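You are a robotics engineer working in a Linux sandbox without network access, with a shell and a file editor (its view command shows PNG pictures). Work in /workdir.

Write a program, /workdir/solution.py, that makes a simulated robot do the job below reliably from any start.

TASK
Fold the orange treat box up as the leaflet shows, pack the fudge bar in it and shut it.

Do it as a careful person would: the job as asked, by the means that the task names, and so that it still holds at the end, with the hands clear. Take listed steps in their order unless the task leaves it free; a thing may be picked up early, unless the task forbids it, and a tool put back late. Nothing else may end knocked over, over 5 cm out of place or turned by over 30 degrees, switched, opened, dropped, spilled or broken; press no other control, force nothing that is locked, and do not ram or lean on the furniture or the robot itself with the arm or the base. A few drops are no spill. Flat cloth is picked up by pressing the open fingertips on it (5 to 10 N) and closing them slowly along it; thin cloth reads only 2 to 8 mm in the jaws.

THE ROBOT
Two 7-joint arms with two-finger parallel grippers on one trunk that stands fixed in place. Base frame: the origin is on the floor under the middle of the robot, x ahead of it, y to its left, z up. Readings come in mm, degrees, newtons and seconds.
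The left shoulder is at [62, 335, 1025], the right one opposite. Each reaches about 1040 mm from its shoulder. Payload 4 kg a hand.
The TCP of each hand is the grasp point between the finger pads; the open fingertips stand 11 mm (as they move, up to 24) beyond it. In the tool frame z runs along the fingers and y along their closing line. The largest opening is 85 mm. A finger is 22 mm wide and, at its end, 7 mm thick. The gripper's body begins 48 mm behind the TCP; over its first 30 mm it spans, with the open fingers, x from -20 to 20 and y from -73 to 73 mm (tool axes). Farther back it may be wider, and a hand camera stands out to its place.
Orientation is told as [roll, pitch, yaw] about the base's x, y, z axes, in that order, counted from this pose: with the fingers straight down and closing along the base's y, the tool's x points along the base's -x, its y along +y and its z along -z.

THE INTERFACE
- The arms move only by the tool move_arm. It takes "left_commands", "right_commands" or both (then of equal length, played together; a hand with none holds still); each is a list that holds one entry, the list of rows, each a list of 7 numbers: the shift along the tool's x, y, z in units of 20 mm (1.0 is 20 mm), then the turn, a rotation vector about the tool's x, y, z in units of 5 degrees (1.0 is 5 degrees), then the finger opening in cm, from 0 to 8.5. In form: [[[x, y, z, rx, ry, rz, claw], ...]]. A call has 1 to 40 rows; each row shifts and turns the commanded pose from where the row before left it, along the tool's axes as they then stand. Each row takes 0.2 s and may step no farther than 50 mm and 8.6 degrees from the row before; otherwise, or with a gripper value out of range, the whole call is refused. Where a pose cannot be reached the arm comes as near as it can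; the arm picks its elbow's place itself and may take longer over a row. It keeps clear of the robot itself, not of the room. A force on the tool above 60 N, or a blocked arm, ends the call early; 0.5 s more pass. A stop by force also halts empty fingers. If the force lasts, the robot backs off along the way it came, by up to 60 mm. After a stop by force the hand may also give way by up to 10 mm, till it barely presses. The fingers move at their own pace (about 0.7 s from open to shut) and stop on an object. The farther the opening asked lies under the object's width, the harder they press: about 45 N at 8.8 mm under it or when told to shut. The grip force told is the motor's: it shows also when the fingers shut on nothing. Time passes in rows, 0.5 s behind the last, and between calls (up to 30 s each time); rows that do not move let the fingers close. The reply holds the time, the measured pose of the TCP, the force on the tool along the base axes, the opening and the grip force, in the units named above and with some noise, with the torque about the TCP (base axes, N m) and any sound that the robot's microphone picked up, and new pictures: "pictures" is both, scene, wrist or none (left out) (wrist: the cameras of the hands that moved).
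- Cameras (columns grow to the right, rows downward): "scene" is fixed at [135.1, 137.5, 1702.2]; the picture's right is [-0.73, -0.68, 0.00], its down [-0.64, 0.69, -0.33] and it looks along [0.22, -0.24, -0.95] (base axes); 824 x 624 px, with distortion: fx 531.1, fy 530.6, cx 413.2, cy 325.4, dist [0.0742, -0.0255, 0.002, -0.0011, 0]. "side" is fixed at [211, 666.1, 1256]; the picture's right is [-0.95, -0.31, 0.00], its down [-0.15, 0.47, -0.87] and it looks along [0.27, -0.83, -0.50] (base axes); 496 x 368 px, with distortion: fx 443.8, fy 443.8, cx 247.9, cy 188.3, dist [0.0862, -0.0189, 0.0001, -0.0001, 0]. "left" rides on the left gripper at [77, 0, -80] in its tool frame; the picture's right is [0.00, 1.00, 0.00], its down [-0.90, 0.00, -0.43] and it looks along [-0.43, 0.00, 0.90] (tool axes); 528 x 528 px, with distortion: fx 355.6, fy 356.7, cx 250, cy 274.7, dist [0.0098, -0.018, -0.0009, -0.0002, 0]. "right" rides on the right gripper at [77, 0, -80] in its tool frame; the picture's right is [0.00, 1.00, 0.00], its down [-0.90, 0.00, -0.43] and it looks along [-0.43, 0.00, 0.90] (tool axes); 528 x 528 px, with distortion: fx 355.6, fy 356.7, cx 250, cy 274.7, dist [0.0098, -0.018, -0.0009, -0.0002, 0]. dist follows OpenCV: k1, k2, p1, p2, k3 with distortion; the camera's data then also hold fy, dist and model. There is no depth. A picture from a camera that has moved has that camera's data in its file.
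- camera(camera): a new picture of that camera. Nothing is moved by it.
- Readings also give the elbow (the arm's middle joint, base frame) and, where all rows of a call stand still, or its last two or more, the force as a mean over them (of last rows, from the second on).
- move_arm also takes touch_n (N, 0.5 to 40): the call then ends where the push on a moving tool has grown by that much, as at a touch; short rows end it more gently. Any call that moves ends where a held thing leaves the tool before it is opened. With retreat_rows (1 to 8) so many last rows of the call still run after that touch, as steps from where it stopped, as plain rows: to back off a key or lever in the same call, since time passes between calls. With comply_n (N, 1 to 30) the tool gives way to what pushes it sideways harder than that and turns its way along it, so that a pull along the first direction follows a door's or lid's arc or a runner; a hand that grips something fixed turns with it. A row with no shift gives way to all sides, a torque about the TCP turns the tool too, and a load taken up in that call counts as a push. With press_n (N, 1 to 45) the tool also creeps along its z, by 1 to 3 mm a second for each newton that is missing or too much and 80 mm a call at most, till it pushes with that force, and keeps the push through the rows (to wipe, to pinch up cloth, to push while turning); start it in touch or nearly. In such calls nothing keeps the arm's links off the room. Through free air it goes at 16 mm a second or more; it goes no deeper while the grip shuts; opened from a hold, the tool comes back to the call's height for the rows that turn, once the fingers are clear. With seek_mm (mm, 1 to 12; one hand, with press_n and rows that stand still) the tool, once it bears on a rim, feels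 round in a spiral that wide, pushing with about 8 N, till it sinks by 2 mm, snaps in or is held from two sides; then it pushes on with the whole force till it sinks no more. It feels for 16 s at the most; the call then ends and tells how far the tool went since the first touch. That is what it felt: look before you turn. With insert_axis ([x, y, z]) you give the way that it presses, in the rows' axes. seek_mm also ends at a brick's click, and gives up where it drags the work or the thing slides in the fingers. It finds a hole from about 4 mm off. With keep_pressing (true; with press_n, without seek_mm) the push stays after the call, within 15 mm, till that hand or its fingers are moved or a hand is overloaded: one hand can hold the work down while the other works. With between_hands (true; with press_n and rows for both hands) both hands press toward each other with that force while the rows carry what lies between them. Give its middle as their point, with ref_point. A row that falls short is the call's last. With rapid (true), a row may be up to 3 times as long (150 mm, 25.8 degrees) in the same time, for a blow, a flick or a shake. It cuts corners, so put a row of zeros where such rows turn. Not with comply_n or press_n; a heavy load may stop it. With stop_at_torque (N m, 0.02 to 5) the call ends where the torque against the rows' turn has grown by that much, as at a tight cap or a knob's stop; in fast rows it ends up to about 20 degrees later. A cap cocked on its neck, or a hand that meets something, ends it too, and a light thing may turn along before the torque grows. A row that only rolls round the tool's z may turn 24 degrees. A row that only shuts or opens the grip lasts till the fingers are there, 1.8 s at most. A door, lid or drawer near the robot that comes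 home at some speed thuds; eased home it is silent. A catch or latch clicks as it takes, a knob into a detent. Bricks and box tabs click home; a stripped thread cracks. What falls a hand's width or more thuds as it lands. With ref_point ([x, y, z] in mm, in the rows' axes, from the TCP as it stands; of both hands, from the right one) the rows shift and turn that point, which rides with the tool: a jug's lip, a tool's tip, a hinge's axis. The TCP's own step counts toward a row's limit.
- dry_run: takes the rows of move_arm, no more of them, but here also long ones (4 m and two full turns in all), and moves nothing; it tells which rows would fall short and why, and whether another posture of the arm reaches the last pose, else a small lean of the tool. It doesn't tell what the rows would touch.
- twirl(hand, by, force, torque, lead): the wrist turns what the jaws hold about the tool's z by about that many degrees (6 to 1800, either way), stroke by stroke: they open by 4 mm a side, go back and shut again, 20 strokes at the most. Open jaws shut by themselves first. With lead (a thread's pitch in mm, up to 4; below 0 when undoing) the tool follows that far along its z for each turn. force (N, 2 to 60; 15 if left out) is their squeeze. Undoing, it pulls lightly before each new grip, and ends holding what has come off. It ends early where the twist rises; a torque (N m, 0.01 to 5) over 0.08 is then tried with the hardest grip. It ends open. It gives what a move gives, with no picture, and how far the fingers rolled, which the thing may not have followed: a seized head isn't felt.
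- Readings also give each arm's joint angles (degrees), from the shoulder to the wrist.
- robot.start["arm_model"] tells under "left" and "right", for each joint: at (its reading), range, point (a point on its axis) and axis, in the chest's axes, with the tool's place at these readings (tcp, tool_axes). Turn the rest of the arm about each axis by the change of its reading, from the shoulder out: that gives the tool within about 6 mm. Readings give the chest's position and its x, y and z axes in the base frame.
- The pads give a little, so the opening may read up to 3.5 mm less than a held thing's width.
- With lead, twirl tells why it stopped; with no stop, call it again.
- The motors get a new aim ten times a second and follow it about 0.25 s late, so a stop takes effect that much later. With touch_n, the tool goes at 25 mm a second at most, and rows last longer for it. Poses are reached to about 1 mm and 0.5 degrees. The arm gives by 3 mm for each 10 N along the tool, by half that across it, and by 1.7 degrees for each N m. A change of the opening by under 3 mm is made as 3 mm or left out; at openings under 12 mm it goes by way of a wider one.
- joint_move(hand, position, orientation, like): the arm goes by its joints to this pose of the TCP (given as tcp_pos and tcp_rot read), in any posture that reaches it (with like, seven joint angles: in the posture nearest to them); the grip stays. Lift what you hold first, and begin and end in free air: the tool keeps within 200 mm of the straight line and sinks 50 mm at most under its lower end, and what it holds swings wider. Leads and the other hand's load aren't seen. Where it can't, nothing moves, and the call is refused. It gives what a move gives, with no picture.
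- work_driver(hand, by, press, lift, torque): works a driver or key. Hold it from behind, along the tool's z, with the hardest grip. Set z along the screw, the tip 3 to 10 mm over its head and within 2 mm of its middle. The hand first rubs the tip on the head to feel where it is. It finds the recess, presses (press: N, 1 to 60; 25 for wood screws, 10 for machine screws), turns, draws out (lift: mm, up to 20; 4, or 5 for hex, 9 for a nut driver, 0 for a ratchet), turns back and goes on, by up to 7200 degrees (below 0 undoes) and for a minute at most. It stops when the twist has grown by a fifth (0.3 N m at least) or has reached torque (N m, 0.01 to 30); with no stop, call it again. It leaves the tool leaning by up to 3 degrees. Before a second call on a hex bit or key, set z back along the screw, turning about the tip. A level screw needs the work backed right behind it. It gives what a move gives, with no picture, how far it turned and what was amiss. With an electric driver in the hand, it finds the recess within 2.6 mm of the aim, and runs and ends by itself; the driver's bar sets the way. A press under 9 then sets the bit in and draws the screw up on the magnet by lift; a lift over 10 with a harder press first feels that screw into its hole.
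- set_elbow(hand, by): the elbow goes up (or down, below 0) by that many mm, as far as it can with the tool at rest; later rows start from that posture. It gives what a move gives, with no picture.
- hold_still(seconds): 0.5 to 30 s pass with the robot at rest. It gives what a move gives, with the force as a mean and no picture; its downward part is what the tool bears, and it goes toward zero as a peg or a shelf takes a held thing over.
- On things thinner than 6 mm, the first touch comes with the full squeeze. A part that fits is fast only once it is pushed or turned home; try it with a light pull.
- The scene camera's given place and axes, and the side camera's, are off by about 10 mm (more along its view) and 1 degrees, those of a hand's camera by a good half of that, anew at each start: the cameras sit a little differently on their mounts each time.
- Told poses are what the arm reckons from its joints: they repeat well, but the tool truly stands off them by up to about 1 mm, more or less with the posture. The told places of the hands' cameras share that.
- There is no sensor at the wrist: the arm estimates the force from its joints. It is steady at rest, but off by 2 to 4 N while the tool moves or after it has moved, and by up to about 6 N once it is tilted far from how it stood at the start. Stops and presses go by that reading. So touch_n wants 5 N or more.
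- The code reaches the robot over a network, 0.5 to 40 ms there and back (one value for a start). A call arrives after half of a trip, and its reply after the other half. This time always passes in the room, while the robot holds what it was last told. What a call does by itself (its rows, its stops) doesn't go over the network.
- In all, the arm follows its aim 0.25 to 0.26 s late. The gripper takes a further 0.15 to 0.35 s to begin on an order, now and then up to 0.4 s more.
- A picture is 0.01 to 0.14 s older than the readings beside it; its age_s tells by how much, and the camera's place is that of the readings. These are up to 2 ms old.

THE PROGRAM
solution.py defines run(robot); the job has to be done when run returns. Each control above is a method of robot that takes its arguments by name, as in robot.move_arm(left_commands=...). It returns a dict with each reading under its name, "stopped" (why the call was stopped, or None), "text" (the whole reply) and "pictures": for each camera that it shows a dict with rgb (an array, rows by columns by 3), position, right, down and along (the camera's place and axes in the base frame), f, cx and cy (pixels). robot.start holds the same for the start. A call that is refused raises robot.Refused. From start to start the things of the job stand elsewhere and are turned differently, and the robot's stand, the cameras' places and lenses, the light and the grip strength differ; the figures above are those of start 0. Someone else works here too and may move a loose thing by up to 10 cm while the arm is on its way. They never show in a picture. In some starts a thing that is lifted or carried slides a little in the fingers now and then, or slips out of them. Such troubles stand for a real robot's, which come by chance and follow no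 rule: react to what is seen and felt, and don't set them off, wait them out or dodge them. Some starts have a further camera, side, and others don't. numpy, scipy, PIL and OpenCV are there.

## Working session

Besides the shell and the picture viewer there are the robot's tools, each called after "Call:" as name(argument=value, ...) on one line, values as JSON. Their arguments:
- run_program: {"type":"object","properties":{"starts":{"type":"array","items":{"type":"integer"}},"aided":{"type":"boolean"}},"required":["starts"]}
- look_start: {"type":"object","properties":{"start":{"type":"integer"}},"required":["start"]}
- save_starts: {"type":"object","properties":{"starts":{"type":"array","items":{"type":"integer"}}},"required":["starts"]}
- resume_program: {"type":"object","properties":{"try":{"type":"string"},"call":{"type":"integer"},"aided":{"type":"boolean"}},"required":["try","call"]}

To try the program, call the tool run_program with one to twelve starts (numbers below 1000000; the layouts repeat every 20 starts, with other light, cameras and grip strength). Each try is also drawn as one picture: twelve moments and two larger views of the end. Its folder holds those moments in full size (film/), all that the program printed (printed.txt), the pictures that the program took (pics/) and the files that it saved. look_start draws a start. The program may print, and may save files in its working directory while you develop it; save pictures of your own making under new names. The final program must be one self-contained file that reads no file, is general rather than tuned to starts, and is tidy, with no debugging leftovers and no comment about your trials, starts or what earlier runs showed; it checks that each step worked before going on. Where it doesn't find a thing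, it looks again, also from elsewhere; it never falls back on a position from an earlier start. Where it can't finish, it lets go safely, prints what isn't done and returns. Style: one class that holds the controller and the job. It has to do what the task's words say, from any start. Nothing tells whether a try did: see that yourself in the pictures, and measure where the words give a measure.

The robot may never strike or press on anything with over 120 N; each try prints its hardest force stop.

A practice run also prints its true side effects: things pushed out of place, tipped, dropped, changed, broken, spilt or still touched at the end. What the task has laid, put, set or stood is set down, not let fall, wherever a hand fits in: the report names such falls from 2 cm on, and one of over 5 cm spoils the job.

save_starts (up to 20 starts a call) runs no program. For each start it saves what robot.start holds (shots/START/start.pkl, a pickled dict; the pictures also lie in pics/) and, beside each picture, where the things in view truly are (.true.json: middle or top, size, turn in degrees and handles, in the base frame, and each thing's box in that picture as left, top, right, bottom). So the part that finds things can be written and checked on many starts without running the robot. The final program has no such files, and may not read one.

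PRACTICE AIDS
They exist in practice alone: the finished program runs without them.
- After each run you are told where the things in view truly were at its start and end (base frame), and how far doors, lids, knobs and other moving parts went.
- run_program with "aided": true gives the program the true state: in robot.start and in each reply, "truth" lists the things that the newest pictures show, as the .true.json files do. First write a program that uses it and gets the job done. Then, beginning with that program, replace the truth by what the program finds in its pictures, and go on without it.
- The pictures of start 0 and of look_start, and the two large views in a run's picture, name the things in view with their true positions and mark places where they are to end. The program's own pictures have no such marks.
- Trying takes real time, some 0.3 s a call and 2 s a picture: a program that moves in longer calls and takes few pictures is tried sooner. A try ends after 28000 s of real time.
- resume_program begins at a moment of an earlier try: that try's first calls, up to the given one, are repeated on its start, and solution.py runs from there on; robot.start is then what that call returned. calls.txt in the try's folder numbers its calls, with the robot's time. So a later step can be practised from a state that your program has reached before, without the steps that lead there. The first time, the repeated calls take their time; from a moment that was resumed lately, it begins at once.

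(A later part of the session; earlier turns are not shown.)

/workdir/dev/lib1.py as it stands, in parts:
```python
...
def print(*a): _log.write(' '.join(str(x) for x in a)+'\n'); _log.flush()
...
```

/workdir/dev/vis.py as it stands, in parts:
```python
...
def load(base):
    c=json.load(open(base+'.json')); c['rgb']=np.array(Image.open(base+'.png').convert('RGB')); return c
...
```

```bash
cd /workdir && cat dev/e_022.py && echo ------------- && cat dev/e_034.py && echo ------------- && cat dev/e_041.py
```

```text
L,R='left','right'
def arc(a0,a1,step=6): return np.linspace(a0,a1,int(np.ceil(abs(a1-a0)/step))+1)[1:]
def wrap(a): return (a+180)%360-180
def front(b,pen=14,top=146):
    hold=lambda z,y=24:b.at(R,(0,y,z),(17,36),-115)
    two=lambda u,z:b.at(L,(0,-52.5-u,z),(0,0),0,50,(-11,0,0))
    lift=lambda u,z,l=0:b.at(L,(-24,-52.5-u,z),(0,-l),0,0,(-11,0,0))
    b.move([two(80,120),two(60,15)],[hold(120),hold(20)])
    b.go(R,hold(-17),v=4,tag='hold',pic='both'); c=b.c.copy(); b.loc(); b.go(L,two(54,-1.5),v=4)
    b.move([two(49-pen,-1.5)],[hold(-17,15)],v=5,tag='push',pic='wrist')
    b.go(L,*[two(49*cosd(t)-pen*cosd(t),49*sind(t)-pen*sind(t)*.5) for t in arc(0,42,6)],v=8,tag='stroke1',pic='wrist')
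    b.move([two(45,42),lift(62,30)],[hold(-10)],v=15,tag='rel',pic='both')
    a=b.ang('F'); b.loc(); u=49*cosd(a)+1.4*sind(a); z=max(49*sind(a)-14,-.5); dz=49*sind(a)-z
    b.go(L,lift(u+6,z+3),lift(u+4,z),v=15)
    b.go(L,lift(u-5,z),*[lift(49*cosd(t)+1.4*sind(t)-5*(90-t)/(90-a),49*sind(t)-dz) for t in arc(a,90,10)],v=10,tag='stroke2',pic='both')
    P=lambda t:lift(36*cosd(t)+1.5*sind(t),1.4+36*sind(t)-1.5*cosd(t),np.clip((t-90)*.6,0,22))
    for a0,a1 in((90,146),): b.go(L,*map(P,arc(a0,a1,10)),v=10,tag='over',pic='both')
    b.go(L,*map(P,arc(top,60,15)),lift(60,60),lift(80,150,0),v=25,tag='rel',pic='both')
    b.go(R,hold(20),b.at(R,(60,120,190),(0,0),-90),tag='off',pic='both')
class Stop(Exception): pass
def need(c,t):
    if not c: log('ABORT',t); raise Stop
def lever(b,pen=6):
    hold=lambda z:b.at(R,(0,76,z),(17,36),-115)
    two=lambda r,t,dz=0:b.at(L,(0,52.5-r*cosd(t),r*sind(t)+dz),(0,0),0,50,(-11,0,0))
    b.move([two(185,0,120),two(165,0,15)],[hold(120),hold(20)])
    b.move([two(159,0,-1.5)],[hold(-8)],v=4,tag='hold')
    b.go(L,two(154-pen,0,-1.5),v=5,tag='push',pic='wrist')
    b.go(L,*[two(154-pen,t) for t in arc(0,50,4)],v=20,tag='lever',pic='both')
    b.go(L,*[two(154-pen,t) for t in arc(50,22,6)],two(172,22),two(185,0,60),v=20,tag='rel',pic='both')
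    b.go(R,hold(20),hold(80),v=15,tag='off',pic='both'); b.loc()
def back(b,X=-35):
    b.look(); b.loc()
    hold=lambda z:b.at(L,(-122,-18,z),(-45,0),-90)
    lift=lambda u,z,l=0:b.at(R,(X,52.5+u,z),(0,l),0,0,(11,0,0))
    b.move([b.at(L,(-150,-50,150),(-20,0),-120),hold(60),hold(15)],[lift(205,170),lift(205,120),lift(205,100)])
    b.go(L,hold(0),v=4,tag='hold',pic='both')
    a=b.ang('B'); r=193.5; b.loc(); u=r*cosd(a); z=r*sind(a); dz=min(20,z)
    b.go(R,lift(u+12,z+3),lift(u+5,z-dz),v=15)
    b.go(R,lift(u-3,z-dz),*[lift(r*cosd(t)-3,r*sind(t)-dz) for t in arc(a,90,8)],v=25,tag='s90',pic='both')
    P=lambda q,t,l=0:lift(q*cosd(t)+1.5*sind(t),1.4+q*sind(t)-1.5*cosd(t),l)
    b.go(R,*[P(r-dz,t) for t in arc(90,144,8)],v=25,tag=f'over',pic='both')
    b.go(R,*[P(r-dz,t) for t in arc(144,55,8)],lift(130,220),v=40,tag='rel',pic='both')
    b.move([hold(20),hold(100),b.at(L,(-200,-50,150),(-10,0),-90)],[b.at(R,(200,150,230),(0,0),90),b.at(R,(230,80,150),(10,0),90)],tag='off',pic='both')
    need(b.ang('B')>55,'back')
def place(b,C):
    b.look(); b.loc(); c0,y0=b.c.copy(),b.yaw
    P=lambda z,w:b.at(L,(-45,-56,z),(0,-8),-90,w)
    b.go(L,b.at(L,(-120,-90,130),(0,-8),-90,50),P(100,50),P(25,50)); b.go(L,P(25,0),tag='pinch',pic='both')
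    b.c=V(*C,740); b.yaw=-90; b.Rb=rz(-90)
    b.go(L,P(25,0),v=20,tag='placed',pic='both'); b.go(L,P(25,40)); b.go(L,P(100,40),b.at(L,(-180,-50,150),(0,0),-90,0),tag='up',pic='both')
def ears(b,s):
    h,o=(R,L) if s>0 else (L,R); b.look(); b.loc()
    hold=lambda z:b.at(o,(-s*122,0,z),(-s*35,0),-s*90)
    b.go(o,hold(120),hold(15)); b.go(o,hold(-1),v=4,tag='hold')
    for e in(1,-1):
        P=lambda a,c,z,lx,ly:b.at(h,(s*(85+a),e*(52.5-c),z),(s*lx,-e*ly*(1 if e>0 else 0)),s*90)
        b.go(h,P(100,-50,90,35,0),P(34,-50,12,35,0),P(34,-20,12,35,0))
        b.go(h,P(38,0,12,35,0),P(34,18,12,30,5),P(20,30,12,20,12),P(0,32,12,12,18),v=10,tag='e90',pic='both')
        b.go(h,P(-20,28,12,5,20),P(-32,17,12,0,20),P(-34,8,12,0,20),v=10,tag='e180',pic='both')
        b.go(h,P(-34,25,20,0,20),P(-30,45,75,0,20),P(-10,55,110,10,20),P(90,55,120,30,5),v=25,tag='out',pic='both')
    b.go(o,hold(20),hold(100),tag='off',pic='both')
def run(robot):
    b=B(robot); b.loc()
    try:
        lever(b); front(b); back(b); place(b,(485,-40)); ears(b,1); ears(b,-1)
    except Stop: pass
-------------
L,R='left','right'
def arc(a0,a1,step=6): return np.linspace(a0,a1,int(np.ceil(abs(a1-a0)/step))+1)[1:]
def wrap(a): return (a+180)%360-180
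class Stop(Exception): pass
def need(c,t):
    if not c: log('ABORT',t); raise Stop
def hold_base(b,s):
    o=L if s>0 else R
    return o,lambda z:b.at(o,(-s*25,-8,z),(-s*25,-5),-s*90)
def edge(b,s):
    N='R' if s>0 else 'L'; o,t,i=b.ang(N+'O'),b.ang(N+'T'),b.ang(N+'I')
    return 88.2+49.1*cosd(o)+6.9*cosd(o+t)+48.3*cosd(o+t+i),49.1*sind(o)+6.9*sind(o+t)+48.3*sind(o+t+i)
def curl(b,s,pen=11):
    h=R if s>0 else L; o,hold=hold_base(b,s); b.look(); b.loc()
    O=lambda x,z,w=36,t=12:b.at(h,(s*x,0,z),(s*t,0),0,w,(0,-s*w/2,0))
    b.move(**{o:[hold(130)],h:[O(205,140)]})
    b.move(**{h:[O(205,130),O(205,70),O(203,15)],o:[hold(70),hold(70),hold(15)]}); b.move(**{h:[O(198,0)],o:[hold(-9)]},v=5,tag='hold')
    b.go(h,O(192.5-pen,0),v=4,tag='push',pic='wrist')
    def E(f,k=1):
        p=max(0,f-12); t=min(f/2,13); return O(137.3+6.9*cosd(t)+48.3*cosd(f)-k*np.interp(f,(30,70),(pen,7))*cosd(p),6.9*sind(t)+48.3*sind(f)-k*3.5*sind(p)+min(f/10,1))
    for f0,f1 in((0,70),(70,90),(90,108)): b.go(h,*map(E,arc(f0,f1,7)),v=7,tag='curl',pic='wrist')
    b.go(h,E(105,-3),O(165,75),O(200,70,70,20),tag='rel',pic='both')
def crease(b,s):
    h=R if s>0 else L; b.look(); b.loc(); x,z=edge(b,s); need(z>8,'edge')
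    O=lambda x,z,w=50,t=12:b.at(h,(s*x,0,z),(s*t,0),0,w,(0,-s*w/2,0))
    Q=lambda o,w=0,d=4:b.at(h,(s*(88.2+56*cosd(o)),0,1.4+56*sind(o)+d),(0,0),0,w)
    P=lambda o,l,w=0,d=2:b.at(h,(s*(88.2+49.1*cosd(o)),0,1.4+49.1*sind(o)),(-s*l,0),0,w,(0,0,d))
    b.go(h,O(x+10,z+10,70,20),O(x+10,max(1,z-28),70,20),v=15)
    b.go(h,O(x-5,max(1,z-28),70,20),O(165,10,50,10),Q(0,30,7),v=10,tag='a',pic='both')
    b.go(h,*[Q(0,0,5)]*4,tag='pinch',pic='both')
    b.go(h,*[Q(o,0,5) for o in arc(0,90,9)],v=10,tag='O',pic='both')
    b.go(h,*[Q(90,7,5)]*5,tag='loose',pic='wrist'); b.go(h,P(90,0,7),v=4,tag='slide',pic='wrist'); b.go(h,*[P(90,0)]*4,tag='pinch',pic='both')
    b.go(h,*[P(o,(90-o)*.36) for o in arc(90,12,8)],v=8,tag='T',pic='both')
    b.go(h,P(20,12),P(28,0),*[P(28,0,30)]*3,P(28,0,40,75),b.at(h,(s*190,-10,130),(s*10,0),0,0),v=20,tag='rel',pic='both')
    o,hold=hold_base(b,s); b.go(o,hold(15),hold(110))
def clamp(b,s):
    o,hold=hold_base(b,s); b.look(); b.loc()
    def C(t,dz):
        (y1,z1),(y0,z0)=[(e*(52.5+q*cosd(t)-a*sind(t)),1.4+q*sind(t)+a*cosd(t)) for e,a,q in((1,35,40),(-1,44,34.1))]
        return b.at(o,(-s*87,(y0+y1)/2,(z0+z1)/2+dz),(-s*5,-np.degrees(np.arctan2(z1-z0,y1-y0))),-s*90,min(85,np.hypot(y1-y0,z1-z0)-4))
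    t0=min(b.ang('F'),b.ang('B'))-3
    h=R if s>0 else L; b.move(**{o:[C(t0,90)],h:[b.at(h,(s*190,0,130),(s*20,0),0,38)]}); b.go(o,C(t0,8)); b.go(o,C(t0,-3),v=4,tag='land',pic='both')
    b.go(o,*[C(t,-4.5) for t in arc(t0,92,7) for _ in range(3)],tag='clamp',pic='both')
def roll(b,s):
    h=R if s>0 else L; b.loc(); x,z=edge(b,s); log('edge',V(x,z))
    O=lambda x,z,w,t:b.at(h,(s*x,-3,z),(s*t,-6),0,w,(0,-s*w/2,0))
    A=lambda o,w=38,t=38,g=1.4:O(88.2+43*cosd(o)+g*sind(o),1.4+43*sind(o)-g*cosd(o),w,t)
    b.go(h,O(200,120,38,30),O(185,30,38,38)); b.go(h,O(150,26,38,38),O(130,28,38,38),*map(A,arc(40,90,10)),v=10,tag='O',pic='both')
    b.go(h,A(90,38,0),O(89.6,28,38,0),av=5,v=6,tag='down',pic='both')
    b.go(h,*[O(89.6 if w>10 else 84.8+w/2,z,w,0) for w,z in((30,26),(24,22),(19,16),(14,12),(10,12),(5,12)) for _ in range(3)],v=6,tag='pinch',pic='both')
    P=lambda z,w,x=84.8:b.at(h,(s*x,-3,z),(0,-6),0,w)
    b.go(h,*[P(12,25)]*3,P(75,25),*[P(70,0)]*3,P(58,0),tag='above',pic='both')
    b.go(h,P(39,0),v=3,tag='press',pic='both'); b.go(h,P(45,0),v=3)
def run(robot):
    b=B(robot); b.loc()
    try:
        b.go(R,b.up(R,30)); b.go(L,b.up(L,30))
        for s in(1,-1): curl(b,s); crease(b,s)
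        clamp(b,1); roll(b,1); b.go(L,b.up(L,20),b.up(L,90),tag='off',pic='both'); roll(b,-1)
        b.move([b.up(L,60)],[b.up(R,60)],tag='off',pic='both')
    except Stop: pass
-------------
def arc(a0,a1,step=6): return np.linspace(a0,a1,int(np.ceil(abs(a1-a0)/step))+1)[1:]
def wrap(a): return (a+180)%360-180
class Stop(Exception): pass
def need(c,t):
    if not c: log('ABORT',t); raise Stop
def fud(b):
    f=b.T['fudge bar']; log('fudge',b.Rb.T@(f['centre']-b.c),wrap(f['yaw']-b.yaw),f['tilt'])
def pack(b):
    b.move([b.up(L,110)],[b.up(R,110)]); b.move([b.at(L,(-250,0,200),(0,0),90,80)],[b.at(R,(250,0,200),(0,0),180,30)]); b.look(); b.loc()
    f=b.T['fudge bar']; p=V(*f['centre'][:2],740); mid=neutral(L,p); yaw=mid+(f['yaw']-mid+90)%180-90
    G=lambda z,w:V(*p[:2],740+z,0,0,yaw,w)
    b.go(L,G(150,70),G(40,70)); b.go(L,G(9,70),v=10,tag='down',pic='both'); b.go(L,*[G(9,w) for w in(56,56,56,45,45,45,45)],tag='grip',pic='both'); log(b.last['left_width'],b.last['left_grasp_force'])
    b.go(L,G(110,45),v=20,tag='lift',pic='both'); fud(b)
    P=lambda z,w,y=-8:b.at(L,(0,y-(z-22)*.12,z),(0,-7),90,w)
    b.go(L,b.at(L,(-150,-40,110),(0,-7),90,45),P(100,45),tag='over',pic='both'); fud(b)
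    for z in(50,35,28,22): b.go(L,P(z,45),v=8,tag=f'z{z}',pic='both'); fud(b)
    b.go(L,*[P(22,53)]*5,tag='open',pic='both'); b.go(L,P(100,53),v=15,tag='up',pic='both'); fud(b)
    b.go(L,b.at(L,(-150,-40,130),(0,0),90,30),b.at(L,(-200,0,200),(0,0),90,30),tag='off',pic='both'); fud(b)
def place(b,C):
    b.look(); b.loc(); c0,y0=b.c.copy(),b.yaw
    P=lambda z,w:b.at(L,(-45,-53,z),(0,-8),90,w)
    b.go(L,b.at(L,(-120,-90,130),(0,-8),90,20),P(100,20),P(35,20)); b.go(L,P(35,0),tag='pinch',pic='both')
    b.c=V(*C,740); b.yaw=-90; b.Rb=rz(-90)
    b.go(L,P(35,0),v=20,tag='placed',pic='both'); b.go(L,*[P(35,20)]*4); b.go(L,P(100,20),b.at(L,(-200,-50,200),(0,0),90,30),tag='up',pic='both')
def lidpt(x,r,phi,u=0): return (x,52.5-r*sind(phi)-u*cosd(phi),50.5+r*cosd(phi)-u*sind(phi))
def J(b): log('   J',*[np.round(b.last[h+'_joint angles']).astype(int) for h in H])
def Wp(b): return lambda s,a,phi,w,r=67,out=0,un=0,u=30:b.at(R if s>0 else L,lidpt(s*(77+out),r,phi),(0,un-phi),-s*(90+a),w,(u,0,0))
def wings(b,top=45):
    b.look(); b.loc(); p0=b.ang('B')+b.ang('lid')-90; W=Wp(b)
    both=lambda P,**k:b.move([W(-1,*p) for p in P],[W(1,*p) for p in P],**k)
    both([(0,p0,30,170,60),(0,p0,30,120,10)]); both([(0,p0,30,67)],v=15,tag='in',pic='both'); J(b)
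    both([(0,p0,0)]*5,tag='pinch',pic='both')
    both([(a,p0,0) for a in arc(0,95,7)],tag='fold',pic='both'); J(b)
    for a0,a1 in((p0,25),(25,top)): both([(95,p,0) for p in arc(a0,a1,5)],tag='pitch',pic='both'); J(b)
def lower(b,top=45):
    W=Wp(b)
    def leave(s):
        h=R if s>0 else L
        b.go(h,*[W(s,95,top,20)]*4,W(s,95,top,20,96,0,5,33),v=15,tag='rel',pic='both')
        b.go(h,W(s,90,top,20,96,70,12,33),b.at(h,(s*170,0,150),(0,0),180,20),tag='away',pic='both'); J(b); need('out of reach' not in b.last['text'],'reach')
    leave(1)
    def K(phi,dz=0,gap=0):
        _,y,z=lidpt(0,122,phi,-1.4); w=23*sind(phi)+3+gap; return b.at(R,(35,y-w/2,z+dz+3),(15,0),90,w)
    b.go(R,b.at(R,(170,0,200),(8,0),90,20),K(top,50,6),K(top,8,6)); b.go(R,K(top,2,3),K(top,0,3),v=4,tag='hook',pic='both')
    leave(-1)
    b.go(R,K(50,0,4),*[K(54,0,14)]*3,*[K(p,0,14) for p in arc(54,65,5)],v=12,tag='lid',pic='both')
    b.go(R,*[K(p,0,14) for p in arc(65,88,5)],v=12,tag='lid',pic='both')
    b.go(R,K(65,10,14),K(65,80,14),v=12,tag='rel',pic='both'); b.go(R,b.at(R,(200,-60,190),(0,0),180,50),b.at(R,(150,-100,190),(0,0),-90,50),tag='off',pic='both')
def tuckpt(phi,th,q=43,n=0):
    _,y,z=lidpt(0,101.6,phi); a=phi+th; return y-q*sind(a)+n*cosd(a),z+q*cosd(a)+n*sind(a)
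def tuck(b):
    b.look(); b.loc()
    A=lambda y,z,l=10:b.at(L,(0,y,z),(0,l),180,50,(-11,0,0))
    F=lambda y,z,l=0:b.at(R,(0,y,z),(0,-l),0,50,(-11,0,0))
    ph=b.ang('B')+b.ang('lid')-90
    b.move([A(44,150),A(44,70)],[F(-90,180),F(*(V(*tuckpt(ph,0,30))+V(0,15)))])
    b.move([A(44,47)],[F(*tuckpt(p,0,30,1.4)) for p in arc(ph,90,6)],v=8,tag='flat',pic='both')
    C=lambda a,r=23:F(-54-r*cosd(a)-1*sind(a),52-r*sind(a)+1*cosd(a))
    for a0,a1 in((0,30),(30,55),(55,75)): b.go(R,*map(C,arc(a0,a1,8)),v=6,tag='crease',pic='both')
    b.go(R,F(-85,35),F(-105,45),v=10,tag='rel',pic='both')
    b.go(L,A(44,70),A(60,70,0),A(55,30,0),v=10,tag='back',pic='both')
def tuck2(b):
    b.look(); b.loc()
    A=lambda y,z,l=10:b.at(L,(0,y,z),(0,l),180,50,(-11,0,0))
    F=lambda y,z,l=0:b.at(R,(0,y,z),(0,-l),0,50,(-11,0,0))
    ph=b.ang('B')+b.ang('lid')-90; y,z=tuckpt(ph,b.ang('tuck')); log('tip',V(y,z))
    b.go(L,A(52,42,12),v=5); b.go(R,F(y-10,z-10),F(y-3,z-10),v=10)
    for u in(.33,.66,1): b.go(R,F(y+(-43-y)*u,max(54,z-10+(60-z)*min(1,u*1.2))),v=5,tag='push',pic='both')
    b.go(R,F(-44,44,0),v=3,tag='stand',pic='both')
    ph=b.ang('B')+b.ang('lid')-90
    D=lambda p,dz=0:b.at(L,V(*lidpt(-20,65,p,-1.4))+V(0,0,dz),(-15,20),180,0,(-11,0,0))
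    b.go(L,A(60,45,12),tag='free',pic='both'); b.go(L,A(60,80,15),A(40,110,20),D(ph,15),v=20,tag='over',pic='both')
    for a0,a1 in((ph,62),(62,67),(67,73)): b.go(L,*map(D,arc(a0,a1,4)),v=4,tag='in',pic='both')
    need(b.last['left_wrist_force'][2]<12,'jam')
    b.go(R,F(-55,54,5),F(-100,120,5),v=15,tag='away',pic='both')
    b.go(L,*map(D,arc(73,95,4)),v=4,tag='home',pic='both')
    b.go(L,D(90,10),D(90,100),v=10,tag='rel',pic='both')
    b.move([b.at(L,(-200,0,200),(0,0),180,50)],[b.at(R,(200,-50,200),(0,0),-45,50)],tag='off',pic='both'); b.r.hold_still(seconds=20); b.look()
def run(robot):
    b=B(robot); b.loc()
    try: tuck2(b)
    except Stop: pass
```

```bash
cd /workdir && sed -n '/^L,R=/,$p' runs/015_start1/solution.py; echo ------; cat dev/mk.sh; echo -----; cat dev/mock.py; echo ----; cat dev/vis.py; echo ----; cat dev/kin.py; echo; echo ----; cat dev/lg.sh dev/l2.sh; cat dev/mont.py; ls dev; ls runs/041_start1 runs/041_start1/*/ | head -70
```

```text
L,R='left','right'
L,R='left','right'
def arc(a0,a1,step=6): return np.linspace(a0,a1,int(np.ceil(abs(a1-a0)/step))+1)[1:]
def wrap(a): return (a+180)%360-180
def cage(b,C):
    b.look(); b.loc(); c0,y0=b.c.copy(),b.yaw; by=wrap(-90-y0)
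    opts=[]
    for sy in(1,-1):
        for sx in(1,-1):       # left hand at (sx*140, sx*sy*65)
            phi=wrap(y0+np.degrees(np.arctan2(sx*sy*65,sx*140))-90)
            if abs(phi)<95:
                d=np.clip(phi+by,-95,95)-phi; opts.append((abs(by-d)+.1*max(abs(phi),abs(phi+d)),sx,sy,d))
    _,sx,sy,d=min(opts); log('cage',sx,sy,d)
    def P(h,u,z,out=0):
        k=sx if h==L else -sx; c=c0+(V(*C,740)-c0)*u; yaw=y0+d*u
        p=c+rz(yaw)@V(k*(139+out),k*sy*(64.5+out),z)
        mid=neutral(h,p); base=y0+d/2+90; base=mid+(base-mid+90)%180-90
        return V(*p,0,0,base+d*(u-.5),0)
    b.move(*[[P(h,0,120,6),P(h,0,12,6)] for h in H])
    b.move(*[[P(h,0,-.5,6),P(h,0,-.5,6),P(h,0,-.5,0)] for h in H],v=5,tag='in',pic='both')
    U=np.linspace(0,1,int(abs(d)/6)+3)[1:]
    b.move(*[[P(h,u,-.5) for u in U] for h in H],v=20,tag='turn',pic='both')
    b.move(*[[P(h,1,0,5),P(h,1,120,5)] for h in H],tag='up')
    b.look(); b.loc(); log(b.c,b.yaw)
def front(b,pen=13):
    hold=lambda z:b.at(R,(0,14,z),(17,36),-115)
    lift=lambda u,z,l=0:b.at(L,(0,-52.5-u,z),(0,-l),180,50,(11,0,0))
    b.move([lift(80,120),lift(60,15)],[hold(120),hold(20)])
    b.move([lift(54,-0.5)],[hold(-11)],v=4,tag='hold')
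    u=49-pen; P=[lift(*p) for p in((49-pen/2,-.5),(u,-.5),(u,-.5),(u-1,12),(u-5,23),(26,29),(15,32))]
    b.go(L,*P,v=50,tag='lift60',pic='both')
    if b.ang('F')<40: return
    for a0,a1 in((70,100),(100,140),(140,168)):
        b.go(L,*[lift(38*cosd(t)+1.5*sind(t),1.4+38*sind(t)-1.5*cosd(t),min(30,(t-70)*.5)) for t in arc(a0,a1,10)],v=10,tag=f'f{a1}',pic='both')
    b.go(L,lift(-10,40,30),lift(40,90,10),lift(80,150,0),v=15,tag='rel',pic='both')
    b.go(R,hold(20),b.at(R,(60,120,150),(0,0),-90),tag='off',pic='both')
def run(robot):
    b=B(robot); b.loc()
    cage(b,(375,-70)); front(b)
------
#!/bin/bash
cd /workdir; cat dev/lib2.py dev/e.py > solution.py; python3 -m py_compile solution.py && echo ok
python3 /workdir/dev/mock.py
-----
"runs solution.py against a kinematic stand-in with static truth, to catch Python errors"
import sys,os,json,glob,runpy,numpy as np
from scipy.spatial.transform import Rotation as Rot
R0=np.diag([-1.,1,-1])
T={}
for t in json.load(open('/workdir/shots/1/scene.true.json' if os.path.exists('/workdir/shots/1/scene.true.json') else glob.glob('/workdir/shots/1/**/*scene*.true.json',recursive=True)[0]))['things']: T[t['name']]=t
for k in ['front wall','back wall','lid','tuck flap']+[a+b for a in('left ','right ') for b in('front ear','back ear','outer wall','wall top','inner wall','lid wing')]:
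    T['orange treat box '+k]=dict(name='orange treat box '+k,now=60 if 'wall' in k and 'outer' not in k and 'top' not in k else 0,pivot=[488,-38,741],centre=[488,-38,741])
T['orange treat box back wall']['now']=91; T['orange treat box lid']['now']=float(os.environ.get('LID',0))
T['orange treat box'].update(centre=[488,-38,741],yaw=-90)
class M:
    class Refused(Exception): pass
    def __init__(s):
        s.p={'left':np.array([490.,60,900]),'right':np.array([490.,-200,900])}; s.R={'left':R0.copy(),'right':R0.copy()}; s.w={'left':0,'right':0}; s.t=1; s.start=s.rep()
    def rep(s):
        d=dict(time=s.t,stopped=None,text='',truth=list(T.values()),pictures={})
        for h in s.p: d.update({h+'_tcp_pos':s.p[h].copy(),h+'_tcp_rot':Rot.from_matrix(s.R[h]@R0).as_euler('xyz',degrees=True),h+'_width':s.w[h],h+'_wrist_force':np.zeros(3),h+'_moment':np.zeros(3),h+'_grasp_force':0,h+'_joint angles':[0,20,-25,88,10,74,0]})
        return d
    def camera(s,camera): return s.rep()
    def hold_still(s,**k): return s.rep()
    def move_arm(s,left_commands=None,right_commands=None,**k):
        for h,c in(('left',left_commands),('right',right_commands)):
            for r in (c[0] if c else []):
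                r=np.array(r); assert np.linalg.norm(r[:3])*20<=50 and np.linalg.norm(r[3:6])*5<=8.6 and 0<=r[6]<=8.5,r
                s.p[h]=s.p[h]+s.R[h]@r[:3]*20; s.R[h]=s.R[h]@Rot.from_rotvec(r[3:6]*5,degrees=True).as_matrix(); s.w[h]=r[6]*10
        return s.rep()
os.makedirs('/tmp/mock',exist_ok=True); os.chdir('/tmp/mock')
runpy.run_path('/workdir/solution.py')['run'](M())
print('mock ok',' | '.join(l.split(' L e')[0].split(' R e')[0][:14]+' '+' '.join(w for w in l.split() if w[:3] in('GAP','LOW')) for l in open('log.txt') if 'GAP' in l or 'LOW' in l or 'ABORT' in l))
----
import json,numpy as np,cv2
from PIL import Image
def load(base):
    c=json.load(open(base+'.json')); c['rgb']=np.array(Image.open(base+'.png').convert('RGB')); return c
def proj(c,P):
    P=np.asarray(P,float); d=P-np.array(c['position'])
    z=d@np.array(c['along']); x=d@np.array(c['right'])/z; y=d@np.array(c['down'])/z
    k1,k2,p1,p2,k3=c['dist']; r=x*x+y*y; g=1+k1*r+k2*r*r+k3*r**3
    return np.stack([c['f']*(x*g+2*p1*x*y+p2*(r+2*x*x))+c['cx'],c['fy']*(y*g+p1*(r+2*y*y)+2*p2*x*y)+c['cy']],-1)
def rect(c,cen,yaw,xr,yr,z,s):
    a=np.radians(yaw); X,Y=np.meshgrid(np.arange(xr[0],xr[1],1/s),np.arange(yr[1],yr[0],-1/s))
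    P=np.stack([cen[0]+X*np.cos(a)-Y*np.sin(a),cen[1]+X*np.sin(a)+Y*np.cos(a),X*0+z],-1)
    uv=proj(c,P).astype(np.float32)
    return cv2.remap(c['rgb'],uv[...,0],uv[...,1],cv2.INTER_CUBIC)
----
import numpy as np,pickle
from scipy.spatial.transform import Rotation as Rot
AM=pickle.load(open('/workdir/shots/0/start.pkl','rb'))['arm_model']
def rod(a,t):
    K=np.array([[0,-a[2],a[1]],[a[2],0,-a[0]],[-a[1],a[0],0]]); return np.eye(3)+np.sin(t)*K+(1-np.cos(t))*K@K
class Arm:
    def __init__(s,h):
        m=AM[h]; s.q0=np.radians(m['at']); s.lim=np.radians(m['range']); s.P=np.array(m['point'])+[0,0,1025]
        s.A=np.array(m['axis']); s.A/=np.linalg.norm(s.A,axis=1)[:,None]; s.t=np.array(m['tcp'])+[0,0,1025]; s.T=np.array(m['tool_axes']).T
    def fk(s,q):
        R=np.eye(3);t=np.zeros(3);P=[];A=[]
        for i in range(7):
            P.append(R@s.P[i]+t);A.append(R@s.A[i]); r=rod(s.A[i],q[i]-s.q0[i]); t=t+R@(s.P[i]-r@s.P[i]); R=R@r
        return R@s.t+t,R@s.T,np.array(P),np.array(A)
    def ik(s,p,R,q,it=60,null=0.3):
        mid=s.lim.mean(1);half=(s.lim[:,1]-s.lim[:,0])/2
        for k in range(it):
            t,T,P,A=s.fk(q); e=np.r_[(p-t)/300,Rot.from_matrix(R@T.T).as_rotvec()]
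            J=np.vstack([np.cross(A,t-P).T/300,A.T]); Ji=J.T@np.linalg.inv(J@J.T+1e-4*np.eye(6))
            u=(q-mid)/half; g=-np.sign(u)*np.abs(u)**7*(null if k<it-8 else 0)
            d=Ji@e+(np.eye(7)-Ji@J)@g; d*=min(1,0.3/np.abs(d).max()); q=np.clip(q+d,s.lim[:,0],s.lim[:,1])
        t,T,P,A=s.fk(q)
        return q,np.linalg.norm(p-t)+300*Rot.from_matrix(R@T.T).magnitude()

----
#!/bin/bash
d=$(ls -d /workdir/runs/* | sort -V | tail -${2:-1} | head -1); echo $d
grep -E "${1:-.}" $d/log.txt | sed 's/\.0,/,/g; s/\.0\]/]/g; s/  */ /g; s/\[ /[/g' | sed -E 's/[LR] e\[-?[01]\.[0-9]? -?[01]\.[0-9]? -?[01]\.?[0-9]?\] r0\.[0-9] //g; s/ w0//g; s/\([lr] F[^)]*\) //g; s/ t0//; s/-0 /0 /g' | cut -c1-${3:-200}
#!/bin/bash
/workdir/dev/lg.sh "${1:-.}" ${2:-1} 300 | sed 's/[lr][fb]e=[0-9]* *//g; s/[LR][OTI]=[0-9]* *//g; s/ F=[0-9]*//; s/ B=[0-9]*//' | grep -v '| *$' | cut -c1-200
import sys
from PIL import Image
# usage: mont.py out cols size file[:x0,y0,x1,y1] ...
out,cols,size=sys.argv[1],int(sys.argv[2]),int(sys.argv[3]); ims=[]
for a in sys.argv[4:]:
    f,_,c=a.partition(':'); im=Image.open(f).convert('RGB')
    if c: im=im.crop(tuple(map(int,c.split(','))))
    s=size/im.size[0]; ims.append(im.resize((size,int(im.size[1]*s)),Image.LANCZOS))
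h=max(i.size[1] for i in ims); W=Image.new('RGB',(cols*size,h*((len(ims)+cols-1)//cols)))
for j,i in enumerate(ims): W.paste(i,((j%cols)*size,(j//cols)*h))
W.save(out)
043_left.json
043_left.png
045_left.json
045_left.png
048_left.json
048_left.png
e.py
e_022.py
e_026.py
e_028.py
e_030.py
e_034.py
e_035.py
e_041.py
e_walls.py
kin.py
l2.sh
lg.sh
lib0.py
lib1.py
lib2.py
m.png
mk.sh
mock.py
mont.py
top.png
top.py
vis.py
runs/041_start1:
calls.txt
film
film.png
log.txt
pics
printed.txt
solution.py

runs/041_start1/film/:
00_403s.png
01_406s.png
02_410s.png
03_412s.png
04_414s.png
05_417s.png
06_419s.png
07_421s.png
08_423s.png
09_429s.png
10_431s.png
11_452s.png

runs/041_start1/pics/:
232_left.json
232_left.png
232_scene.json
232_scene.png
233_scene.json
233_scene.png
236_right.json
236_right.png
236_scene.json
236_scene.png
237_right.json
237_right.png
237_scene.json
237_scene.png
238_right.json
238_right.png
238_scene.json
238_scene.png
239_right.json
239_right.png
239_scene.json
239_scene.png
240_left.json
240_left.png
240_scene.json
240_scene.png
241_left.json
241_left.png
241_scene.json
241_scene.png
242_left.json
242_left.png
242_scene.json
242_scene.png
243_left.json
243_left.png
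243_scene.json
243_scene.png
244_left.json
244_left.png
244_scene.json
244_scene.png
245_right.json
245_right.png
245_scene.json
245_scene.png
```

```bash
cd /workdir && python3 -c "
import json,pickle
s=pickle.load(open('shots/1/start.pkl','rb'))
for k,v in s.items():
    if k=='pictures':
        for c,p in v.items(): print(c,{a:(b.shape if hasattr(b,'shape') and b.size>10 else b) for a,b in p.items()})
    elif k=='arm_model': print(k, json.dumps(v)[:1500])
    elif k=='text': print(k,v[:1500])
    else: print(k,str(v)[:300])
t=json.load(open('shots/1/pics/000_scene.true.json'))
for x in (t if isinstance(t,list) else t['things']): print(x)
"
```

```text
stopped None
text time: 0.0
left_tcp_pos: [457.9, 292.5, 1019.0]
left_tcp_rot: [-0.1, 0.0, -0.1]
left_wrist_force: [0.0, 0.0, 0.0]
left_moment: [0.0, 0.0, 0.0]
left_width: 85.3
left_grasp_force: 0.1
left_joint angles: [132.8, -48.5, 80.1, 96.8, 47.6, 92.7, 125.6]
left_elbow: [279.1, 551.0, 1308.1]
right_tcp_pos: [446.4, -109.6, 1070.4]
right_tcp_rot: [0.0, 0.0, 0.0]
right_wrist_force: [0.0, 0.0, 0.0]
right_moment: [0.0, 0.0, 0.0]
right_width: 85.3
right_grasp_force: 0.1
right_joint angles: [11.7, 20.7, -26.4, 78.8, 9.1, 82.6, 142.2]
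right_elbow: [203.9, -306.0, 1419.2]
chest position: [-0.1, -0.1, 1024.7]
chest axes: [[1.0, -0.0002, 0.0], [0.0002, 1.0, 0.0], [0.0, 0.0, 1.0]]
time 0.0
left_tcp_pos [457.9, 292.5, 1019.0]
left_tcp_rot [-0.1, 0.0, -0.1]
left_wrist_force [0.0, 0.0, 0.0]
left_moment [0.0, 0.0, 0.0]
left_width 85.3
left_grasp_force 0.1
left_joint angles [132.8, -48.5, 80.1, 96.8, 47.6, 92.7, 125.6]
left_elbow [279.1, 551.0, 1308.1]
right_tcp_pos [446.4, -109.6, 1070.4]
right_tcp_rot [0.0, 0.0, 0.0]
right_wrist_force [0.0, 0.0, 0.0]
right_moment [0.0, 0.0, 0.0]
right_width 85.3
right_grasp_force 0.1
right_joint angles [11.7, 20.7, -26.4, 78.8, 9.1, 82.6, 142.2]
right_elbow [203.9, -306.0, 1419.2]
chest position [-0.1, -0.1, 1024.7]
chest axes [[1.0, -0.0002, 0.0], [0.0002, 1.0, 0.0], [0.0, 0.0, 1.0]]
scene {'position': array([ 157.9,    3.8, 1748. ]), 'right': array([ 0.2153, -0.9766,  0.    ]), 'down': array([-0.9242, -0.2037, -0.3229]), 'along': array([ 0.3154,  0.0695, -0.9464]), 'f': 812.6, 'cx': 413.2, 'cy': 325.4, 'fy': 811.8, 'dist': array([ 0.0742, -0.0255,  0.002 , -0.0011,  0.    ]), 'model': 'radial', 'age_s': 0.041, 'rgb': (624, 824, 3)}
right {'position': array([ 370.1, -110.7, 1150.9]), 'right': array([ 0.001 ,  1.    , -0.0016]), 'down': array([ 9.030e-01, -2.000e-04,  4.295e-01]), 'along': array([ 0.4295, -0.0018, -0.903 ]), 'f': 355.6, 'cx': 250.0, 'cy': 274.7, 'fy': 356.7, 'dist': array([ 0.0098, -0.018 , -0.0009, -0.0002,  0.    ]), 'model': 'radial', 'age_s': 0.031, 'rgb': (528, 528, 3)}
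left {'position': array([ 381.2,  292.5, 1099.3]), 'right': array([ 0.0018,  1.    , -0.0032]), 'down': array([ 9.029e-01, -2.000e-04,  4.297e-01]), 'along': array([ 0.4297, -0.0036, -0.9029]), 'f': 355.6, 'cx': 250.0, 'cy': 274.7, 'fy': 356.7, 'dist': array([ 0.0098, -0.018 , -0.0009, -0.0002,  0.    ]), 'model': 'radial', 'age_s': 0.019, 'rgb': (528, 528, 3)}
side {'position': array([-106.4,  718.7, 1082. ]), 'right': array([-0.7217, -0.6922,  0.    ]), 'down': array([-0.1959,  0.2042, -0.9591]), 'along': array([ 0.6639, -0.6922, -0.283 ]), 'f': 492.8, 'cx': 247.9, 'cy': 188.3, 'fy': 492.8, 'dist': array([ 0.0862, -0.0189,  0.0001, -0.0001,  0.    ]), 'model': 'radial', 'age_s': 0.027, 'rgb': (368, 496, 3)}
arm_model {"left": {"at": [132.78, -48.49, 80.14, 96.81, 47.57, 92.72, 125.62], "range": [[-175.0, 175.0], [-126.0, 126.0], [-175.0, 175.0], [2.0, 145.0], [-175.0, 175.0], [-117.0, 117.0], [-175.0, 175.0]], "point": [[60.0, 330.0, -128.4], [63.9, 326.3, 0.0], [175.6, 437.6, 139.4], [279.0, 550.9, 283.6], [396.5, 379.3, 298.4], [457.9, 293.1, 303.6], [457.8, 292.8, 136.2]], "axis": [[0.0, 0.0, -1.0], [0.7339, -0.6792, 0.0], [0.5086, 0.5495, 0.6628], [0.5693, 0.3629, -0.7377], [0.5811, -0.8124, 0.0487], [0.8134, 0.5817, -0.0008], [0.0001, -0.0015, -1.0]], "slides": [false, false, false, false, false, false, false], "tcp": [457.8, 292.6, -5.9], "tool_axes": [[-1.0, 0.0009, -0.0001], [0.0009, 1.0, -0.0015], [0.0001, -0.0015, -1.0]]}, "right": {"at": [11.71, 20.71, -26.42, 78.8, 9.13, 82.6, 142.16], "range": [[-175.0, 175.0], [-126.0, 126.0], [-175.0, 175.0], [2.0, 145.0], [-175.0, 175.0], [-117.0, 117.0], [-175.0, 175.0]], "point": [[60.0, -330.0, -128.4], [61.1, -335.3, 0.0], [135.2, -326.4, 196.8], [204.3, -306.2, 394.6], [363.8, -174.4, 368.7], [446.7, -109.9, 355.0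], [446.5, -109.7, 187.6]], "axis": [[0.0, 0.0, 1.0], [-0.203, 0.9792, 0.0], [-0.3462, -0.0718, -0.9354], [-0.5894, 0.7924, 0.1574], [-0.7832, -0.6082, 0.129], [-0.6134, 0.7898, 0.0], [0.0001, 0.0001, 1.0]], "slides": [false, false, false, false, false, false, false], "tcp": [446.5, -109.7, 45.5], "tool_axes": [[-1.0, 0.0002, 0.0001], [0.0002, 1.0, -0.0001], [-0.0001, -0.0001, -1.0]]}}
{'name': 'orange treat box', 'centre': [427.0, -17.0, 741.0], 'size': [176.0, 105.0, 3.0], 'yaw': -173.0, 'tilt': 0, 'foot_top_z': [740.0, 743.0], 'box': [417, 327, 508, 468]}
{'name': 'fudge bar', 'centre': [330.0, 290.0, 751.0], 'size': [100.0, 48.0, 22.0], 'yaw': 151.0, 'tilt': 0, 'foot_top_z': [740.0, 762.0], 'box': [162, 379, 250, 468]}
{'name': 'orange treat box inside', 'top': [427.0, -21.0, 743.0], 'size': [132.0, 78.0], 'yaw': -173.0}
{'name': 'orange treat box back wall', 'centre': [436.0, -94.0, 741.0], 'moves': 'turns', 'axis': [-0.99, -0.12, 0.0], 'pivot': [433.0, -69.0, 741.0], 'now': -0.0, 'shut_open': [90.0, 0.0], 'box': [503, 334, 546, 469]}
{'name': 'orange treat box lid', 'centre': [446.0, -168.0, 741.0], 'moves': 'turns', 'axis': [-0.99, -0.12, 0.0], 'pivot': [439.0, -118.0, 741.0], 'now': -0.0, 'shut_open': [90.0, 0.0], 'box': [544, 342, 628, 468]}
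{'name': 'orange treat box left back ear', 'centre': [543.0, -79.0, 741.0], 'handles': [[560.0, -73.0, 741.0]], 'moves': 'turns', 'axis': [0.12, -0.99, 0.0], 'pivot': [521.0, -84.0, 741.0], 'now': 0.0, 'shut_open': [90.0, 0.0], 'box': [510, 300, 544, 336]}
{'name': 'orange treat box left lid wing', 'centre': [540.0, -158.0, 741.0], 'handles': [[555.0, -167.0, 741.0]], 'moves': 'turns', 'axis': [0.12, -0.99, 0.0], 'pivot': [522.0, -157.0, 741.0], 'now': 0.0, 'shut_open': [90.0, 0.0], 'box': [547, 319, 605, 345]}
{'name': 'orange treat box right back ear', 'centre': [330.0, -106.0, 741.0], 'handles': [[311.0, -104.0, 741.0]], 'moves': 'turns', 'axis': [-0.12, 0.99, 0.0], 'pivot': [352.0, -105.0, 741.0], 'now': 0.0, 'shut_open': [90.0, 0.0], 'box': [505, 465, 542, 507]}
{'name': 'orange treat box right lid wing', 'centre': [352.0, -181.0, 741.0], 'handles': [[339.0, -194.0, 741.0]], 'moves': 'turns', 'axis': [-0.12, 0.99, 0.0], 'pivot': [369.0, -176.0, 741.0], 'now': 0.0, 'shut_open': [90.0, 0.0], 'box': [546, 461, 622, 499]}
{'name': 'orange treat box tuck flap', 'centre': [454.0, -240.0, 741.0], 'handles': [[456.0, -253.0, 741.0]], 'moves': 'turns', 'axis': [-0.99, -0.12, 0.0], 'pivot': [452.0, -219.0, 741.0], 'now': -0.0, 'shut_open': [90.0, 0.0], 'box': [624, 351, 662, 465]}
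{'name': 'orange treat box left outer wall', 'centre': [539.0, -3.0, 741.0], 'moves': 'turns', 'axis': [0.12, -0.99, 0.0], 'pivot': [514.0, -6.0, 741.0], 'now': -0.0, 'shut_open': [90.0, 0.0], 'box': [426, 292, 510, 332]}
{'name': 'orange treat box left front ear', 'centre': [524.0, 71.0, 741.0], 'handles': [[542.0, 70.0, 741.0]], 'moves': 'turns', 'axis': [0.12, -0.99, 0.0], 'pivot': [502.0, 71.0, 741.0], 'now': -0.0, 'shut_open': [90.0, 0.0], 'box': [391, 293, 426, 329]}
{'name': 'orange treat box right outer wall', 'centre': [315.0, -31.0, 741.0], 'moves': 'turns', 'axis': [-0.12, 0.99, 0.0], 'pivot': [339.0, -28.0, 741.0], 'now': -0.0, 'shut_open': [90.0, 0.0], 'box': [415, 462, 505, 509]}
{'name': 'orange treat box front wall', 'centre': [417.0, 59.0, 741.0], 'moves': 'turns', 'axis': [0.99, 0.12, 0.0], 'pivot': [420.0, 35.0, 741.0], 'now': 0.0, 'shut_open': [90.0, 0.0], 'box': [379, 326, 426, 460]}
{'name': 'orange treat box left wall top', 'centre': [567.0, 0.0, 741.0], 'moves': 'turns', 'axis': [0.12, -0.99, 0.0], 'pivot': [563.0, 0.0, 741.0], 'now': 0.0, 'shut_open': [90.0, 0.0], 'box': [431, 288, 506, 297]}
{'name': 'orange treat box right wall top', 'centre': [287.0, -35.0, 741.0], 'moves': 'turns', 'axis': [-0.12, 0.99, 0.0], 'pivot': [291.0, -34.0, 741.0], 'now': -0.0, 'shut_open': [90.0, 0.0], 'box': [417, 502, 500, 513]}
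```

```bash
cd /workdir && python3 dev/mont.py dev/m.png 4 400 $(for i in 0 1 2 3 4 5 6 7 8 9 10 11; do echo shots/$i/pics/000_scene.png; done); python3 - <<'E'
import json
for i in range(20):
    T={t['name']:t for t in json.load(open(f'/workdir/shots/{i}/pics/000_scene.true.json'))['things']}
    b=T.get('orange treat box'); f=T.get('fudge bar')
    print(i,b and (b['centre'][:2],b['yaw']),f and (f['centre'][:2],f['yaw']),[ (k,v['centre'],v.get('size')) for k,v in T.items() if not k.startswith('orange') and k!='fudge bar'])
E
```

```text
0 ([315.0, -154.0], -102.0) ([336.0, 173.0], -146.0) [('box leaflet', [751.0, -116.0, 873.0], [420.0, 193.0, 265.0])]
1 ([427.0, -17.0], -173.0) ([330.0, 290.0], 151.0) []
2 ([418.0, -176.0], -68.0) ([420.0, 129.0], -156.0) []
3 ([341.0, -127.0], -80.0) ([342.0, 154.0], 25.0) []
4 ([529.0, -191.0], 23.0) ([330.0, 88.0], -55.0) []
5 ([442.0, -63.0], 150.0) ([441.0, 186.0], -56.0) []
6 ([465.0, -168.0], 22.0) ([415.0, 212.0], 29.0) []
7 ([414.0, -85.0], -133.0) ([373.0, 108.0], 106.0) []
8 ([435.0, -151.0], 148.0) ([403.0, 123.0], 153.0) []
9 ([502.0, -31.0], -20.0) ([432.0, 211.0], -139.0) []
10 ([423.0, -167.0], -113.0) ([473.0, 133.0], -99.0) []
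11 ([528.0, -183.0], 20.0) ([494.0, 157.0], -50.0) []
12 ([522.0, -157.0], 160.0) ([377.0, 115.0], -16.0) []
13 ([379.0, -68.0], -106.0) ([404.0, 180.0], 131.0) [('box leaflet', [805.0, -103.0, 873.0], [420.0, 193.0, 265.0])]
14 ([528.0, -181.0], -138.0) ([509.0, 34.0], 74.0) []
15 ([505.0, -191.0], -60.0) ([626.0, 51.0], 37.0) []
16 ([420.0, -231.0], -105.0) ([494.0, 78.0], 147.0) []
17 ([388.0, -152.0], -115.0) ([362.0, 124.0], -52.0) []
18 ([502.0, -103.0], -156.0) ([429.0, 62.0], 164.0) []
19 ([438.0, -155.0], -63.0) ([450.0, 88.0], 68.0) []
```

View /workdir/dev/m.png

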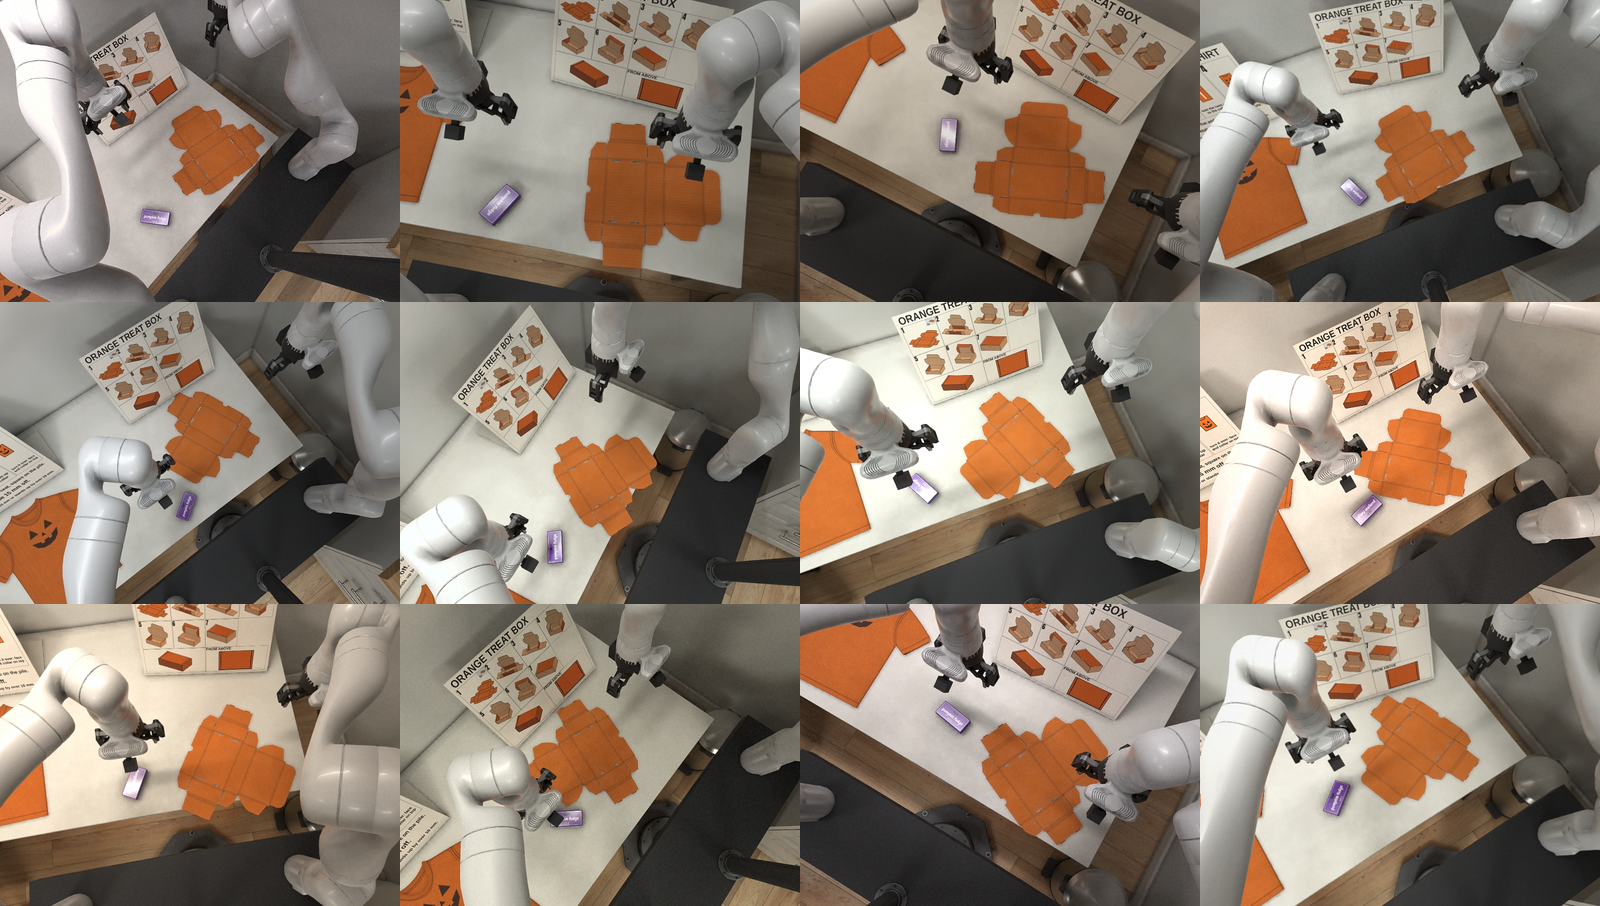

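```bash
cd /workdir && ls runs/022_start1/pics | grep -E "left|right" | grep png | tr '\n' ' ' | cut -c1-600; ls runs/015_start1/pics | tr '\n' ' '; python3 dev/mont.py dev/m.png 3 528 runs/015_start1/pics/$(ls runs/015_start1/pics | grep left.png | head -1) runs/022_start1/pics/$(ls runs/022_start1/pics | grep left.png | tail -1) runs/041_start1/pics/245_right.png
```

```text
018_left.png 019_left.png 020_left.png 021_right.png 023_right.png 025_left.png 025_right.png 026_left.png 027_left.png 027_right.png 029_left.png 030_left.png 031_left.png 032_right.png 037_left.png 039_right.png 040_right.png 041_right.png 044_left.png 044_right.png 047_left.png 048_left.png 050_left.png 056_right.png 057_right.png 058_right.png 060_right.png 061_right.png 062_right.png 063_left.png 068_left.png 069_left.png 070_left.png 072_left.png 073_left.png 074_left.png 075_right.png 
000_left.json 000_left.png 000_right.json 000_right.png 000_scene.json 000_scene.png 000_side.json 000_side.png 005_scene.json 005_scene.png 007_left.json 007_left.png 007_right.json 007_right.png 007_scene.json 007_scene.png 008_left.json 008_left.png 008_right.json 008_right.png 008_scene.json 008_scene.png 010_scene.json 010_scene.png 014_left.json 014_left.png 014_scene.json 014_scene.png 
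```

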